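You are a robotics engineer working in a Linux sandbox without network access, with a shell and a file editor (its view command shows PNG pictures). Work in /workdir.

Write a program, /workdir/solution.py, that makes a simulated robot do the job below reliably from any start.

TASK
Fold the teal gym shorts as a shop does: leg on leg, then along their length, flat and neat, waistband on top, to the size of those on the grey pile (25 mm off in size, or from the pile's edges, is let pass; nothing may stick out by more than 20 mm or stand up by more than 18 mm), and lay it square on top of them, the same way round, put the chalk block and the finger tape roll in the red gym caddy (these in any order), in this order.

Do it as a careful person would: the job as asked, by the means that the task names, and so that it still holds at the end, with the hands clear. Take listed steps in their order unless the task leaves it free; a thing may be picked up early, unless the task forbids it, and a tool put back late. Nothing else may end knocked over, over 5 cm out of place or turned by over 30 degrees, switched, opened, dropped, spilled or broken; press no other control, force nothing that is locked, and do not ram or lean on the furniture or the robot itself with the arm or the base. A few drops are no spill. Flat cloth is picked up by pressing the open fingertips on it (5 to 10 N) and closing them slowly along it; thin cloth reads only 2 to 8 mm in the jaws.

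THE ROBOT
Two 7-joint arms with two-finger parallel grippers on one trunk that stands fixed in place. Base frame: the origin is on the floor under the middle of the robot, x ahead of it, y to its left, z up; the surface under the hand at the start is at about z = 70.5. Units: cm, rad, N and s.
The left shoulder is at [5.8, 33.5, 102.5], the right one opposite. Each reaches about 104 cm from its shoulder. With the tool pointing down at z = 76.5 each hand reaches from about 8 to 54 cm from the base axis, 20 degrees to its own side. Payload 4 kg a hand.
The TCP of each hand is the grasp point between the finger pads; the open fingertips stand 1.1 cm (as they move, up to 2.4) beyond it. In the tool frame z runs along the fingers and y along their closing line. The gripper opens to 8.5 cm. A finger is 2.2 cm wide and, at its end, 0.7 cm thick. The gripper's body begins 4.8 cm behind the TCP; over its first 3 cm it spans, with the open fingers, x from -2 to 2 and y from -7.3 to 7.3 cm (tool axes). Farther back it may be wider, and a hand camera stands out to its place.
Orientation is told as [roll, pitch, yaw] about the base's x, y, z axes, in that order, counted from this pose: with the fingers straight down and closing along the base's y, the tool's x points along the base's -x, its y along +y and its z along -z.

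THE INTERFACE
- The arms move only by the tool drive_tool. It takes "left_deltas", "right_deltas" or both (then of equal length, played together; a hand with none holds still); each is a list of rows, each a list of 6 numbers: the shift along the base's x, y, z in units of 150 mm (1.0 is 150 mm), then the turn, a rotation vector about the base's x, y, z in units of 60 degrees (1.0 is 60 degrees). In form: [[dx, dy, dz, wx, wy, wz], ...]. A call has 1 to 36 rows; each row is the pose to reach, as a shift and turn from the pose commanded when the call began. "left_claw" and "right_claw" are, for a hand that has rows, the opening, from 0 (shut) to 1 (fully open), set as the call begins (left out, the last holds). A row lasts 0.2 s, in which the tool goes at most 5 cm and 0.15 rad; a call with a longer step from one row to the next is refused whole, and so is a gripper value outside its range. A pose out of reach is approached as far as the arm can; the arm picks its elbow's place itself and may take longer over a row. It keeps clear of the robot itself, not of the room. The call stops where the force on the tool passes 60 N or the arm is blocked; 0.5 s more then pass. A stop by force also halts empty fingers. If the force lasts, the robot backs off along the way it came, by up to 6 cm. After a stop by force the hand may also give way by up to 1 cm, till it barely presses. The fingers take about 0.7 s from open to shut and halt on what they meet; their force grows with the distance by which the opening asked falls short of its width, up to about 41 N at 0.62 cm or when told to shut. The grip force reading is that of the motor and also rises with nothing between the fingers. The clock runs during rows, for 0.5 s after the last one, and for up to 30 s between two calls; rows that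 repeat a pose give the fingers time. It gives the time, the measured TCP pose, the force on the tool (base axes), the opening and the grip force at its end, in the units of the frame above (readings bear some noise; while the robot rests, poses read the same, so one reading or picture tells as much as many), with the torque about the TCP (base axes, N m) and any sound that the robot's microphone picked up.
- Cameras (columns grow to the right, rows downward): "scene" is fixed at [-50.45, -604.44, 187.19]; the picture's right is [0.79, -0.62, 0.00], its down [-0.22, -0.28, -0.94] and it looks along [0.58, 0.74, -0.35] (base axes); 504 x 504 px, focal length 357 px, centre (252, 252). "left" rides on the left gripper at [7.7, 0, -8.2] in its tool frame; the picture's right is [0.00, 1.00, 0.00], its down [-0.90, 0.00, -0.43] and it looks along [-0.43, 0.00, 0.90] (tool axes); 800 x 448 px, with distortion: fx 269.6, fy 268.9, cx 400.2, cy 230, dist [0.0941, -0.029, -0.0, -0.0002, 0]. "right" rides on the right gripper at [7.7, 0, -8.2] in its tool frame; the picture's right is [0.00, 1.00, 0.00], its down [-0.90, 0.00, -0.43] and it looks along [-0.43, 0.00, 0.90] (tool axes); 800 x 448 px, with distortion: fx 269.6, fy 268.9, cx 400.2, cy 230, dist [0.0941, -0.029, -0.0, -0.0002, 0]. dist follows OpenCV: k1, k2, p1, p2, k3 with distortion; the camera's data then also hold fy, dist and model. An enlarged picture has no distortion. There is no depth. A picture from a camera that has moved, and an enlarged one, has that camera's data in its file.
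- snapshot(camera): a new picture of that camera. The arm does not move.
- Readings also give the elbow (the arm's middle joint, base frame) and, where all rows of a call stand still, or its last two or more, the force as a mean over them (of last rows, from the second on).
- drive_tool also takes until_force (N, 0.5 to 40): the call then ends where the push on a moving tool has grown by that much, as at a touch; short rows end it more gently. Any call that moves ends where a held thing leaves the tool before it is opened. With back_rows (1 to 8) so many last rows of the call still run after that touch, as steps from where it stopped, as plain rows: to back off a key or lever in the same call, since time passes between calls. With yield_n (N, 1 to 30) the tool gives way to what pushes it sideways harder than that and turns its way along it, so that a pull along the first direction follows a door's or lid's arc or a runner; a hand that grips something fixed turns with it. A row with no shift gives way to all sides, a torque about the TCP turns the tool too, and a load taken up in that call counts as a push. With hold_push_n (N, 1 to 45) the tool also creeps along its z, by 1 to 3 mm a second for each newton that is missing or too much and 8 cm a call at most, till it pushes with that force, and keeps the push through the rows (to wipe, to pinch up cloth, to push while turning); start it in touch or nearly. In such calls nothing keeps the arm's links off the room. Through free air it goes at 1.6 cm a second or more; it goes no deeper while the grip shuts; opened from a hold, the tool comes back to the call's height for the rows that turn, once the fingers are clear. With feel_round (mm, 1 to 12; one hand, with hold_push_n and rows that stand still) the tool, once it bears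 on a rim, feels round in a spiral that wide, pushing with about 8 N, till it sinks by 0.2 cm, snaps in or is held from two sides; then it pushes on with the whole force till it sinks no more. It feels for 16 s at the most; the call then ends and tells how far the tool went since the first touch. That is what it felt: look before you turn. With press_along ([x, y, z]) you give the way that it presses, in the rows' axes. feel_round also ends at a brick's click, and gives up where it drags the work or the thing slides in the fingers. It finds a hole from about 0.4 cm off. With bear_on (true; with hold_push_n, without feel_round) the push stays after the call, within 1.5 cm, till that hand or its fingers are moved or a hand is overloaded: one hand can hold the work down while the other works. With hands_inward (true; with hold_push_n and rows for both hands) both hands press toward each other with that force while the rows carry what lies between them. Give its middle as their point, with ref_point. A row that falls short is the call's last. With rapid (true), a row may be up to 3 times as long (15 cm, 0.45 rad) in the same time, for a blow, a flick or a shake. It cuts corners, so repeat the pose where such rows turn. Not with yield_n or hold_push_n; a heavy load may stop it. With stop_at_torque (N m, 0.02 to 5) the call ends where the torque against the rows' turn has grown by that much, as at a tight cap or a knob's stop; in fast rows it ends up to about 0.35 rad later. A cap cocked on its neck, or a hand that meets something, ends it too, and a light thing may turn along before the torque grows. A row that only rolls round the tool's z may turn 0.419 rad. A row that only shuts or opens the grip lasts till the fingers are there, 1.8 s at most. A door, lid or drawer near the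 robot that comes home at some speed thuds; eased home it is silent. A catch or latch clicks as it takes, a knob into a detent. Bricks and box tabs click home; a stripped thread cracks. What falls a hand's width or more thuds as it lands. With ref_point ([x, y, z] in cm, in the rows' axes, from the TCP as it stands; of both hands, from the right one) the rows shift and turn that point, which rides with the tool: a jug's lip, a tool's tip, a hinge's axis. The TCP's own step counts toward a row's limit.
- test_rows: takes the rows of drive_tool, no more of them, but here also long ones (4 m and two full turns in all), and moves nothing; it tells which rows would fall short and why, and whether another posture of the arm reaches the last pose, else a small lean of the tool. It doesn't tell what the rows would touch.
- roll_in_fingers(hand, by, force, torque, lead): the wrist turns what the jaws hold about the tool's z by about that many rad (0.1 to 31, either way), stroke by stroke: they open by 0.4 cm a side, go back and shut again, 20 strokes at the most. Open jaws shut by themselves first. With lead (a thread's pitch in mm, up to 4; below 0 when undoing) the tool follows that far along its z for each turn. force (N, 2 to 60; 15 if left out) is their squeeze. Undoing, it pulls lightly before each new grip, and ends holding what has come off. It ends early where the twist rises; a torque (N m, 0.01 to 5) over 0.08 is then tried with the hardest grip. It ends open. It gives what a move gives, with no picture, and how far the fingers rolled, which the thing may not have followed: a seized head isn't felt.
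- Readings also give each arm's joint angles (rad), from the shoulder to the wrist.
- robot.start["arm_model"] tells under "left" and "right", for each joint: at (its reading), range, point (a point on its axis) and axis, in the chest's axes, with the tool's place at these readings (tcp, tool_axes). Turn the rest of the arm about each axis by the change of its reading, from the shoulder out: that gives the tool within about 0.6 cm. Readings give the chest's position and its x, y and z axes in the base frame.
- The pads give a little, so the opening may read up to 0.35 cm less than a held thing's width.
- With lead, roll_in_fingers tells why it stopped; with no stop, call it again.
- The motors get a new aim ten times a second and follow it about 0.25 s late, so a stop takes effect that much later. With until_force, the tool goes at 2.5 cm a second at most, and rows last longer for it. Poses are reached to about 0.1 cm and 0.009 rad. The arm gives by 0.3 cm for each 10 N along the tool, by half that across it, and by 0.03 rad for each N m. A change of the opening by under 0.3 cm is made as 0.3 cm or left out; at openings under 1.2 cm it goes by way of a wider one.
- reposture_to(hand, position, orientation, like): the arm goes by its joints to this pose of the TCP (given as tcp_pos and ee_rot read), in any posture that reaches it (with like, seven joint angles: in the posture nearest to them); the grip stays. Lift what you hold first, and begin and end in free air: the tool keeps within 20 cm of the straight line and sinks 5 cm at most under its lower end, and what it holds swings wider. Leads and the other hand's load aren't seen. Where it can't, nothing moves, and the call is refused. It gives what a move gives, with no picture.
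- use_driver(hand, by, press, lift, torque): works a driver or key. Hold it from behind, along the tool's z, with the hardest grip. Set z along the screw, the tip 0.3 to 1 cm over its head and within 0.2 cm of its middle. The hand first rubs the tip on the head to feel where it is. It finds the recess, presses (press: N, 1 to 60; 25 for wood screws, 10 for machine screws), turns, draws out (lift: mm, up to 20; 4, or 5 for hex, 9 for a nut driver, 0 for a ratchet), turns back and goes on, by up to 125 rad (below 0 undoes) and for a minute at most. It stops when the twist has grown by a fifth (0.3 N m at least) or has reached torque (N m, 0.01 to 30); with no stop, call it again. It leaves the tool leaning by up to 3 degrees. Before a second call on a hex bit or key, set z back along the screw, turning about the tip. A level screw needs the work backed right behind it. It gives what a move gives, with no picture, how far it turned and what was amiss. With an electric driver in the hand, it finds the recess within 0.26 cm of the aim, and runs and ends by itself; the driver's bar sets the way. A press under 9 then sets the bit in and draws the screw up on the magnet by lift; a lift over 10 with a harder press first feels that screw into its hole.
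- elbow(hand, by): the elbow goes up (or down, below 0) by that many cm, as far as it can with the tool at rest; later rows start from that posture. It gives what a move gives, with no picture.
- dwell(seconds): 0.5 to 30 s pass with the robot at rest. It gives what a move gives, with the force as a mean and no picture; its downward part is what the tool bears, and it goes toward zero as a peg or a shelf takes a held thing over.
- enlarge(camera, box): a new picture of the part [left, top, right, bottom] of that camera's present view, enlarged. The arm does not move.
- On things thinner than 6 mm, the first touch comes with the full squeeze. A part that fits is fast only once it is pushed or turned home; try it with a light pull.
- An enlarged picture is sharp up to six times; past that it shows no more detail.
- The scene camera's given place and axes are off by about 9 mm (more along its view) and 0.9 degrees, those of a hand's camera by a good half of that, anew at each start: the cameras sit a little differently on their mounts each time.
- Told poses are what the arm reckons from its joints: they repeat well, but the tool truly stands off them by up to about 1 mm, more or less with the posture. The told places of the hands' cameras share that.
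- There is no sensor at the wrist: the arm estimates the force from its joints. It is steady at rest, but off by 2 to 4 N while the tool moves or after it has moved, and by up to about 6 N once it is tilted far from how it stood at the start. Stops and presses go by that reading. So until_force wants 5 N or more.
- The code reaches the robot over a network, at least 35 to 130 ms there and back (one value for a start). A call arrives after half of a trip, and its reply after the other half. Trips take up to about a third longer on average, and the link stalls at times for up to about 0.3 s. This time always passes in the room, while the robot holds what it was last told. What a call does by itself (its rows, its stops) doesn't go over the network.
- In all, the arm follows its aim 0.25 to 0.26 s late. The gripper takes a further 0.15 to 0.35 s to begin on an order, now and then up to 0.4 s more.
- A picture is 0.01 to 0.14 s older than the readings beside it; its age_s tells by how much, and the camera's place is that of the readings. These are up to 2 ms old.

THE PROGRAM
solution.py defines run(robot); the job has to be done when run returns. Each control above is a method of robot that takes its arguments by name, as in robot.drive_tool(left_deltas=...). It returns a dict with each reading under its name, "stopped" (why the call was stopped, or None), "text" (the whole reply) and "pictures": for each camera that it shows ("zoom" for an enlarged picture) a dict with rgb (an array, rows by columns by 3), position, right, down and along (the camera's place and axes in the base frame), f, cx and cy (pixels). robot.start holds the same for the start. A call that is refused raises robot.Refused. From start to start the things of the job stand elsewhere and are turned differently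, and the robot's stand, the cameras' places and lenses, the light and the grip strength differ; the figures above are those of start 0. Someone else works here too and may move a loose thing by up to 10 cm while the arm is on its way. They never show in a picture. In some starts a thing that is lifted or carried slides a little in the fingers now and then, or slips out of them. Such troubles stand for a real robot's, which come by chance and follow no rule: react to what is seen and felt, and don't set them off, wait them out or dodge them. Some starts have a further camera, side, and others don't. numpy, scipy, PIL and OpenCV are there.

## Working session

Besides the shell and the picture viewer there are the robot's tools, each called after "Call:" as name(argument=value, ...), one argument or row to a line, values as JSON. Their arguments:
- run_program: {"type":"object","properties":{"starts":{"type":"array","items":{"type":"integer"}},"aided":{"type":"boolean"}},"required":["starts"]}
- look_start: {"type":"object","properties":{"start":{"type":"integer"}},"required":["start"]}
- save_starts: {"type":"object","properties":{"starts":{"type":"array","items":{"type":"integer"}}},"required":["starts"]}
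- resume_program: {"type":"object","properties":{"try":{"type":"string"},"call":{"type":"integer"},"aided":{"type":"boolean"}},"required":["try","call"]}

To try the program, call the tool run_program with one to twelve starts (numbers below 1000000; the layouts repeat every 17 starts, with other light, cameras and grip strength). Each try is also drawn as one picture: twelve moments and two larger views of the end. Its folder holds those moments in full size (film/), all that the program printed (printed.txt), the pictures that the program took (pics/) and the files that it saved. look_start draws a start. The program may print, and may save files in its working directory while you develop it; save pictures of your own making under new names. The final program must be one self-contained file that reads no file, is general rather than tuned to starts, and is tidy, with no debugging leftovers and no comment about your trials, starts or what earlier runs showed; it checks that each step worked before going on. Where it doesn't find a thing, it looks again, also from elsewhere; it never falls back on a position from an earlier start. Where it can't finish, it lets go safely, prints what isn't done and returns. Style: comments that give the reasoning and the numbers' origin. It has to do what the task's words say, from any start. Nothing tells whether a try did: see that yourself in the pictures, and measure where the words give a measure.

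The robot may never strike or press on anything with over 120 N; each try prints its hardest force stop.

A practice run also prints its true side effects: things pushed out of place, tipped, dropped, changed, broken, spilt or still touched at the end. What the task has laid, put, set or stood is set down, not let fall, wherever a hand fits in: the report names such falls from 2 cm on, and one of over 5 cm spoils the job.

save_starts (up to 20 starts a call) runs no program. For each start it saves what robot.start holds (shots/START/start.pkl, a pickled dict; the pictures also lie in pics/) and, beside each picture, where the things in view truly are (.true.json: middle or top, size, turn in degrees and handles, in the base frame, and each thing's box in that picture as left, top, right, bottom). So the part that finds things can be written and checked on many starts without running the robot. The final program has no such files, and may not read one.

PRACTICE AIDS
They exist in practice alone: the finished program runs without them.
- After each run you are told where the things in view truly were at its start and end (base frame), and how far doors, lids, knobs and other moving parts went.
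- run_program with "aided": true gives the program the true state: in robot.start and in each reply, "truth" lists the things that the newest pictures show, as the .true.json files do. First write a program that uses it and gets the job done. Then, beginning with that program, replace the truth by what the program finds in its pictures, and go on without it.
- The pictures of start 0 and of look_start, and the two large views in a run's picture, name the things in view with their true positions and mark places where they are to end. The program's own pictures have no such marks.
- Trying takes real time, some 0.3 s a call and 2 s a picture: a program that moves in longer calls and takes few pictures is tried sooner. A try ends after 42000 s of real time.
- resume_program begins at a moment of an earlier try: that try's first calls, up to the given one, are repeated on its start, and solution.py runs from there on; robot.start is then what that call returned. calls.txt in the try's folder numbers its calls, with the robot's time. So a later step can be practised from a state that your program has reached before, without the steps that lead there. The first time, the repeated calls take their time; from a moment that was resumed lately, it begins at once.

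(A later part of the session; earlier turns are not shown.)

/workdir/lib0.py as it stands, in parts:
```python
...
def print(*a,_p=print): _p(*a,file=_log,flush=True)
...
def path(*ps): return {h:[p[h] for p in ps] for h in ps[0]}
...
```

```bash
cd /workdir; sed -n 820,1210p solution.py
```

```text
        arms.go(arms.raised(14, ["right"]),
                {"right": tcp_pose("right", [(spot[0] + 44) / 2, top[1], 110], (yaw + top[3]) / 2, (0, 0))},
                {"right": shifted(top, dz=-8), "left": ready}, jaws={"left": OPEN})
        arms.go({"right": top}, step=1.5, rest=2)       # slowly, as the last of the cloth leaves the table
        self.check_hold(["right"])

    def await_corner(self):
        """The hanging corner's place, once its swing has died down."""
        arms = self.arms
        places = []
        for _ in range(8):
            facing = arms.pose["right"][3] + PI
            places.append(hanging_corner(arms.look("right"), arms.tips("right"), facing, self.grey))
            last = [place for place in places[-3:] if place is not None]
            if len(last) == 3 and np.ptp(last, axis=0).max() < 1.6:
                break
            self.robot.dwell(seconds=0.5)
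        if len(last) < 2:
            raise Failed("the waist's second corner does not hang free")
        return np.mean(last, axis=0)

    def take_second_corner(self):
        """The right hand turns the free corner toward the left one, which takes it in the air."""
        arms = self.arms
        for _ in range(6):
            corner, held = self.await_corner(), arms.tips("right")
            azimuth = nearest_turn(bearing(corner - held), PI / 2, 2 * PI)
            if not 1.0 < azimuth < 1.9:         # the ways by which the left arm can come in
                facing = np.clip(arms.pose["right"][3] + PI + 1.5 - azimuth, -0.3, 2.3)
                arms.go({"right": self.hang_pose(held[1], facing)}, rest=2)
                continue
            azimuth = np.clip(azimuth, 1.05, 1.7)
            outward = np.array([*unit(azimuth), 0])
            # The waistband is 4 cm deep: the fingers go 2.6 cm over it, just above the loop's lowest point.
            grasp = tip_pose("left", corner - 2.6 * outward + [0, 0, 0.8], azimuth, -1.1 * outward[:2])
            clear = shifted(grasp, *(10 * outward + [0, 0, 3]))
            arms.go({"left": clear}, {"left": grasp}, step=3)
            arms.set_jaws({"left": 0})
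            self.check_hold(["right"])
            if arms.holds_cloth("left"):
                return
            arms.set_jaws({"left": OPEN})
            arms.go({"left": shifted(clear, *(10 * outward))}, step=3)
        raise Failed("the waist's second corner could not be taken")

    def take_waist(self, spread):
        """Both hands take the waist where it lies, each just inside its corner."""
        arms = self.arms
        spots = {hand: spread.corners[hand] - 2.2 * spread.ahead - 1.7 * SIDE[hand] * spread.left for hand in HANDS}
        above = self.waist_at(spread.waist[0] - 5, 90, WAIST)
        arms.go(above)
        self.pinch({hand: (spots[hand], above[hand][3] + spread.turn, 5, None) for hand in HANDS})
        arms.go(arms.raised(10), step=3)

    def lay_open(self):
        """Stretches the waist between the hands and lays the shorts open on the table."""
        self.arms.go(self.waist_at(36, 120, WAIST - 5.5))
        span, pulled = self.draw_taut(9)
        if not pulled or span < WAIST - 4.5:
            raise Failed("the hands do not hold the two corners of the waist")
        self.draw_out(span - 0.8)       # just slack, or the waistband would spring in when it is let go

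    # -- folding the shorts

    def leg_on_leg(self, waist, inseams, gap):
        """Lifts the shorts by two points of their middle line, so the legs fall together, and lays them over."""
        arms = self.arms
        turn = bearing(waist - inseams)
        arms.go({"left": tcp_pose("left", [inseams[0], inseams[1] + 8, 92], PI),
                 "right": tcp_pose("right", [waist[0] - 6, waist[1] - 6, 92], -0.1, (0.2, 0))})
        arms.unwind("left", swing=0.3)      # an elbow that is swung inward would meet the right arm
        self.pinch({"left": (inseams, PI + turn, min(gap + 5.5, OPEN), None),
                    "right": (waist, min(turn, 0.15), 5.5, least_lean("right", [*waist, 73], unit(turn)))})
        far, fold = waist[0], self.lane + 21

        def middle_at(y, z, span):
            # The right arm passes over the left hand, whose wrist therefore leans out of its way.
            aside = (0, -0.58 if z > 90 else -np.clip((15 - y) / 60, 0, 0.5))
            return {"left": tip_pose("left", [far - span, y, z], PI, aside),
                    "right": tip_pose("right", [far, y, z], 0)}

        # Each half hangs 29 cm deep: the hands rise that high and then go left as fast as they sink.
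        span = length(waist - inseams)
        lifted = {"left": tip_pose("left", [*inseams, TABLE + 11], PI, (0, -0.4)), **arms.raised(11, ["right"])}
        arms.go(lifted, middle_at(fold - 20, 101, span), middle_at(fold - 30, 100, span), step=3.5)
        span = self.draw_taut(6)[0] - 0.5
        arms.go(middle_at(fold - 30, 96, span), middle_at(fold - 3, 73.5, span),
                middle_at(fold, TABLE + 1.3, span), step=3)
        arms.set_jaws({hand: 3.5 for hand in HANDS})

    def fold_onto_pile(self, halved):
        """Lifts the shorts across their length, so that they fall in two, and lays them on the pile."""
        arms = self.arms
        self.pile = pile = self.search("left", find_pile, self.beside_pile(), 110, 1.5 * PI, "grey pile")
        outer = -halved.cloth.span(halved.at(FOLD_LINE, 0), halved.left)[0]
        inward = {"left": 2.5, "right": outer - 3}
        # Hanging, the flared legs swing inward; a fold that slants by 1 cm turns them part of the way back.
        slant = {hand: 0.5 * SIDE[hand] for hand in HANDS}
        grips = {hand: halved.at(FOLD_LINE - slant[hand], inward[hand]) for hand in HANDS}
        yaws = {"left": 1.5 * PI, "right": -PI / 2}
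        arms.go({hand: tcp_pose(hand, [*grips[hand] + [0, 5 * SIDE[hand]], 92], yaws[hand]) for hand in HANDS})
        # The widest pinch gathers all four layers.
        self.pinch({hand: (grips[hand], yaws[hand] + halved.turn, OPEN, (0, -0.22 * SIDE[hand])) for hand in HANDS})
        hanging = FOLD_LINE - NOSE

        def fold_at(ahead, height):
            """The hands so far ahead of their last place and so high over the pile."""
            poses = {}
            for hand in HANDS:
                # The loose edges end up a little beyond their taut places: 0.3 ahead and 1.2 to the left.
                xy = pile.at(pile.size[0] / 2 - 0.3 - hanging + slant[hand] + ahead,
                             pile.size[1] / 2 - 1.2 - inward[hand])
                if height < 10:
                    lean = -0.42 * SIDE[hand] * pile.left       # near the trunk the wrists need room
                else:
                    lean = 0.25 * pile.ahead if hand == "left" else None
                poses[hand] = tip_pose(hand, [*xy, PILE_TOP + height], yaws[hand] + pile.turn, lean)
            return poses

        arms.go(arms.raised(15), arms.raised(31), fold_at(hanging, hanging + 4), step=3.5, rest=2)
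        self.check_hold(HANDS)
        # Coming toward the robot as they sink, the hands leave the legs below and the waist on top.
        arms.go(fold_at(hanging, hanging - 1), fold_at(2.5, 3), fold_at(0, 1.6), step=2.5)
        arms.set_jaws({hand: 3.5 for hand in HANDS})

    def fold_shorts(self):
        """Does whichever step the shorts' present look calls for, so that one that went wrong is done over."""
        spread = halved = None
        far, misses, laid_over = False, 0, 0
        for _ in range(10):
            try:
                if spread and spread.is_open():
                    # The ridge in the jaws flops to the left when let go, so it is taken 1.2 cm to the right.
                    self.leg_on_leg(spread.waist - 3 * spread.ahead - 1.2 * spread.left, *spread.inseams())
                    laid_over = 1
                elif spread and spread.shows_waist():
                    self.take_waist(spread)
                    self.lay_open()
                    laid_over = 0
                elif not (laid_over and halved.is_halved()):
                    self.lift_by_corner(far)
                    self.take_second_corner()
                    self.lay_open()
                    far, misses, laid_over = True, 0, 0
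                elif laid_over < 3 and not halved.is_neat():
                    self.leg_on_leg(halved.at(3, 3.2), halved.at(LEG_PINCH, 3.2), 0)
                    laid_over += 1
                else:
                    self.fold_onto_pile(halved)
                    return
            except Failed as why:
                print("Trying again:", why)
                if self.set_down():
                    # The corner that was held now lies at the far end. If it fails twice it is likely a
                    # hem's, and then the end that hung lowest from it is the waist's.
                    misses += 1
                    far, laid_over = misses % 2 == 1, 0
            cloth = self.view_lane()
            spread, halved = Spread(cloth), Halved(cloth)
        raise Failed("the shorts could not be folded")

    # -- neatening them on the pile

    def right_edge_goal(self, outline):
        """Where the legs should end: a pile's width from the waistband's left end, and at the pile's edge."""
        waistband = outline[outline[:, 0] > outline[:, 0].max() - 6]
        wide_enough = waistband[:, 1].max() - PILE_SIZE[1] - 0.5        # blur adds 0.5 cm to an outline
        return np.clip(wide_enough, -self.pile.size[1] / 2 - 1.2, -self.pile.size[1] / 2 - 0.3)

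    def tug_legs(self, outline):
        """The left hand holds the waistband down; the right one draws the legs out to the pile's width."""
        arms, pile = self.arms, self.pile
        ahead = outline[np.argmax(outline @ [0.4, -1]), 0] - 2.5
        edge = outline[np.abs(outline[:, 0] - ahead) < 1, 1].min()
        hems = pile.at(ahead, edge + 1.5)
        by = min(1.15 * (edge - self.right_edge_goal(outline)), 4)      # a little springs back
        # A lean about the closing line keeps both fingertips on the cloth.
        lean = pile.left * max(least_lean("right", [*hems, PILE_TOP + 5], pile.left) @ pile.left, 0.2)
        # The legs end 3.5 cm under the waistband and must stay free; two fingertips keep the rest from turning.
        left = outline[:, 1].max() - 6
        band = pile.at(outline[np.abs(outline[:, 1] - left) < 4, 0].max() - 1.5, left)
        pin = tip_pose("left", [*band, PILE_TOP + 1], PI + pile.turn, None, 6)
        arms.go({"left": shifted(pin, dz=8),
                 "right": tcp_pose("right", [*hems - 6 * pile.left, 90], pile.turn - PI / 2, lean)}, jaws={"left": 6})
        arms.move({"left": pin}, step=2)
        arms.set_jaws({"left": 6}, rows=4, hold_push_n=12, press_along=[0, 0, -1], bear_on=True)
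        try:
            self.pinch({"right": (hems, pile.turn - PI / 2, 4, lean)}, PILE_TOP)
            arms.move({"right": shifted(arms.pose["right"], *(-by * pile.left), 0.7)}, step=0.7, rest=1)
        except Failed as why:
            print("The legs were not drawn out:", why)
        arms.set_jaws({"right": 4})

    def pat(self, xy, turn):
        """Presses the folded shorts flat at one place, the fingertips side by side along the turn."""
        arms, opening = self.arms, 2.2
        # Eight layers pressed together are 0.6 cm thick, and the arm gives 0.4 cm under 12 N.
        down = tip_pose("left", [*xy, PILE_TOP + 0.1], self.pile.turn + turn + PI / 2, None, opening)
        arms.go({"left": shifted(down, dz=6.5)}, {"left": shifted(down, dz=4)}, jaws={"left": opening})
        arms.move({"left": down}, step=0.5, until_force=12)
        arms.rise(down[2] + 6.5, ["left"])

    def press_flat(self, outline):
        """Pats the folded shorts down where they are bent, then wherever a bump is still seen."""
        pile, packet = self.pile, Box(outline)
        across, along, seam = PI / 2, PI, PI + 0.3
        # The bends are the cross fold, creased where the jaws held it; the side seam, which runs at 0.3 rad
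        # from that fold's right end to the waist's corner; the legs' outer edge; and the first fold.
        for ahead, inward, turn in ((3.3, 3.2, across), (2.7, 11, across), (2.7, 22.5, across), (3, 26, across),
                                    (8, 23.3, seam), (12, 22, seam), (16, 20.7, seam), (24, 18.2, along),
                                    (17, 27, along), (6.5, 26, seam), (23.5, 2.8, along), (12, 2.8, along),
                                    (5, 2.8, along), (2.6, 6, across)):
            self.pat(pile.at(*packet.at(ahead - packet.size[0] / 2, packet.size[1] / 2 - inward)), turn)
        for turn in (across, along):
            # The views round a bump's tip off by up to 0.7 cm.
            high = [xy for height, xy in self.view_bumps() if height > STAND_UP_LIMIT - 0.9]
            if not high:
                break
            for xy in high:
                self.pat(xy, turn)
        # The corner where the folds cross is the stiffest, and a pat beside it lifts it, so it comes last.
        outline = self.view_pile()
        corner = outline[np.argmax(outline @ [-1, 1])]
        for ahead, inward, turn in ((2.2, 1.4, along), (2.2, 2.3, across), (1.6, 1.0, along)):
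            self.pat(pile.at(*corner + [ahead, -inward]), turn)

    def neaten(self):
        """Brings the folded shorts to the pile's width and presses them flat. Returns what is still amiss."""
        pile = self.pile
        outline = self.view_pile()
        for allowed in (0.7, 1.1):      # a tug also turns the shorts a little, so the second is for need only
            # The legs hang in waves, so they land narrower than they are.
            if outline[:, 1].min() - self.right_edge_goal(outline) < allowed:
                break
            self.tug_legs(outline)
            outline = self.view_pile()
        self.press_flat(outline)
        bumps, outline = self.view_bumps(), self.view_pile()
        beyond = np.r_[-outline.min(0), outline.max(0)] - np.tile(pile.size / 2, 2)
        faults = {"are not of the pile's size": np.abs(np.ptp(outline, axis=0) - pile.size).max() > SIZE_LIMIT,
                  "do not lie square on the pile": beyond.min() < -SIZE_LIMIT or beyond.max() > STICK_OUT_LIMIT,
                  "do not lie flat": bumps[0][0] > STAND_UP_LIMIT}
        return ["the folded shorts " + fault for fault, found in faults.items() if found]

    # -- the chalk and the tape

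    def see_caddy(self):
        """The caddy as the right camera sees it now, or as last seen while the left hand hides it."""
        self.caddy = find_caddy(self.arms.look("right"), around(self.caddy.centre, 24)) or self.caddy
        return self.caddy

    def in_caddy(self, box):
        return self.caddy.outside(box.centre) < -1.5

    def closing_line(self, box, is_round, neighbour):
        """(room, bearing, width) of the best way to take hold of a thing."""
        tray = Box([self.pile.at(*TRAY_SIZE / 2), self.pile.at(*-TRAY_SIZE / 2)], self.pile.turn)
        lean = least_lean("left", [*box.centre, TABLE + 3])
        turns = self.caddy.turn + np.arange(-6, 6) * PI / 12 if is_round else box.turn + np.array([0, PI / 2])
        ways = []
        for turn in nearest_turn(turns, self.caddy.turn, PI):
            width = min(np.ptp(box.points @ unit(turn)), THING_WIDTH)
            fingers = np.array([box.centre + side * (width / 2 + out) * unit(turn) + aside * unit(turn + PI / 2)
                                for side in (-1, 1) for out in np.arange(0.6, 2.3, 0.4) for aside in (-1.1, 1.1)])
            room = min(np.abs(self.caddy.outside(fingers)).min() - 0.3, tray.outside(fingers).min(),
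                       neighbour.outside(fingers).min() if neighbour else 1, 1)
            # Room for the fingers counts most, then jaws that need not tilt, then little turning.
            merit = room - 2 * abs(lean @ unit(turn)) - 0.1 * abs(turn - self.caddy.turn)
            ways.append((merit, room, turn, width))
        return max(ways)[1:]

    def pick(self, thing, box, turn, width, find):
        """Takes the thing by its sides and lifts it clear of the caddy's rim."""
        arms = self.arms
        floor = CADDY_FLOOR if self.in_caddy(box) else TABLE
        # The fingertips go 0.7 cm short of the floor, so that the pads take most of the height.
        grasp = tip_pose("left", [*box.centre, floor + 0.7], turn + PI / 2, None, width)
        above = shifted(grasp, dz=CADDY_RIM - floor + 2)
        arms.go({"left": above}, jaws={"left": width + 2.6}, rest=1)
        # Glare may hide the thing from this close; then the fingers have to tell.
        now = find(arms.look("left"), around(box.centre, 14))
        if now is not None and length(now.centre - box.centre) > 1.0:
            raise Failed("the %s has moved" % thing.name)
        arms.go({"left": grasp}, step=0.5, until_force=8)
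        arms.set_jaws({"left": 0})
        if abs(arms.opening("left") - width) > 1.0:
            raise Failed("the fingers have missed the %s" % thing.name)
        arms.go({"left": above}, step=2.5)

    def put(self, slot):
        """Sets what the left hand holds down in one half of the caddy: -1 for the right, 1 for the left."""
        arms = self.arms
        held, width = arms.pose["left"], arms.opening("left")
        for _ in range(6):
            # The caddy may be shifted at any time, so it is looked at again from over the place.
            caddy = self.see_caddy()
            yaw = PI / 2 + caddy.turn
            lean = length(held[4:]) * unit(bearing(held[4:]) + yaw - held[3])      # keeps the thing level
            # The caddy is 16.2 cm long inside: 3.8 leaves 1.8 cm to the wall and 2.6 between the things.
            place = tip_pose("left", [*caddy.at(0, 3.8 * slot), CADDY_FLOOR + 0.7], yaw, lean, width)
            above = shifted(place, dz=CADDY_RIM - CADDY_FLOOR + 2)
            if length(above - arms.pose["left"]) > 1.0:
                arms.go({"left": above}, step=2.5)
                continue
            arms.move({"left": shifted(place, dz=-0.5)}, step=0.5, until_force=6)
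            if abs(arms.opening("left") - width) > 1.0:
                raise Failed("the fingers have lost their hold")
            if arms.pose["left"][2] < place[2] + 2.2:       # lower than on the rim or on the other thing
                arms.set_jaws({"left": width + 1.0})
                arms.rise(above[2] + 3, ["left"])
                return
            arms.go({"left": above}, step=2.5)
        raise Failed("something is in the way in the caddy")

    def release_thing(self):
        """Lowers whatever the left hand still holds until it touches, and takes the hand away."""
        arms = self.arms
        if arms.readings["left_finger_force"] > 8 and arms.opening("left") > 1:
            arms.move(arms.raised(TABLE + 0.5 - arms.tips("left")[2], ["left"]), step=0.5, until_force=6)
            arms.set_jaws({"left": arms.opening("left") + 1.0})
        arms.rise(CADDY_RIM + 9, ["left"])

    def stow(self, thing, other):
        """Puts a thing in the caddy and sees that it is there."""
        arms = self.arms
        carried = False
        narrowest = THING_WIDTH - 0.8

        def find(view, area=None):
            return thing.find(view, area or around(self.caddy.centre + [0, 15], 40), narrowest)

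        for _ in range(7):
            # The right camera watches the caddy past the left hand, whose own sees it and the table to its left.
            watch = tcp_pose("right", [*self.caddy.centre - [12, 24], 106], -0.1)
            arms.go({"right": watch, "left": self.over("left", self.caddy.centre - [4, 0], 104, PI / 2)},
                    jaws={hand: OPEN for hand in HANDS}, rest=1)
            box = self.search("left", find, self.see_caddy().centre - [4, 0], 104, PI / 2, thing.name)
            if carried and self.in_caddy(box):
                return
            neighbour = other.find(arms.look("left"), around(box.centre, 35), THING_WIDTH - 0.8)
            # From straight above, its sides do not show.
            box = self.search("left", find, box.centre, 90, PI / 2, thing.name)
            room, turn, width = self.closing_line(box, thing.is_round and box.size.min() > THING_WIDTH - 0.8, neighbour)
            if room < -0.2 and self.in_caddy(box):
                return                          # it has slipped in, where no finger fits beside it
            taken = neighbour is not None and self.in_caddy(neighbour)
            slot = (-1 if self.caddy.offset(neighbour.centre)[1] > 0 else 1) if taken else thing.slot
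            try:
                self.pick(thing, box, turn, width, find)
                self.put(slot)
                carried = True
            except Failed as why:
                print("Trying again:", why)
                carried, narrowest = False, TAPE_HEIGHT - 0.5       # it may have fallen on its side
                self.release_thing()
        raise Failed("it would not stay in the caddy")

    def let_go(self):
        """Sets down whatever the hands still hold and takes them clear."""
        try:
            if self.arms.opening("left") > 2:
                self.release_thing()
            self.set_down()
            self.arms.rise(PILE_TOP + 20)
        except (Failed, self.robot.Refused) as why:
            print("The hands could not be taken clear:", why)


def run(robot):
    job = Job(robot)
    try:
        job.survey()
        job.fold_shorts()
    except (Failed, robot.Refused) as why:
        job.let_go()
        print("Not done: the shorts are not folded onto the pile (%s)." % why)
        print("Not done: the chalk block and the tape roll, which come after the shorts.")
        return
    undone = []
    try:
        undone += job.neaten()
    except (Failed, robot.Refused) as why:
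        job.let_go()
        undone.append("the folded shorts are not neatened (%s)" % why)
    for thing, other in ((CHALK, TAPE), (TAPE, CHALK)):
        try:
            job.stow(thing, other)
        except (Failed, robot.Refused) as why:
            job.let_go()
            undone.append("the %s is not in the caddy (%s)" % (thing.name, why))
    print("\n".join("Not done: %s." % what for what in undone) or "The job is done.")
```

```bash
cd /workdir; head -3 runs/033_start210/calls.txt; ls runs/033_start210; python3 - <<'E'
from PIL import Image, ImageDraw
import glob,os
fs=[f for f in sorted(glob.glob('runs/033_start210/pics/*.png')) if 185<=int(os.path.basename(f)[:3])<=247]
print([os.path.basename(f) for f in fs])
fs=[f for f in fs if 'left' in f]
W,H=400,224
n=len(fs); cols=4; rows=(n+cols-1)//cols
S=Image.new('RGB',(W*cols,H*rows))
for i,f in enumerate(fs):
    im=Image.open(f).convert('RGB').resize((W,H)); ImageDraw.Draw(im).text((3,3),os.path.basename(f),fill=(255,255,0))
    S.paste(im,((i%cols)*W,(i//cols)*H))
S.save('tmp/m.png')
E
```

```text
1 5.4 s drive_tool
2 5.4 s snapshot
3 5.5 s snapshot
calls.txt
film
film.png
pics
printed.txt
solution.py
['187_left.png', '189_right.png', '190_left.png', '191_left.png', '193_left.png', '195_left.png', '202_right.png', '203_left.png', '204_left.png', '206_left.png', '208_left.png', '215_right.png', '216_left.png', '217_left.png', '219_left.png', '221_left.png', '228_right.png', '229_left.png', '230_left.png', '232_left.png', '234_left.png', '238_right.png', '241_right.png', '246_right.png', '247_left.png']
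```

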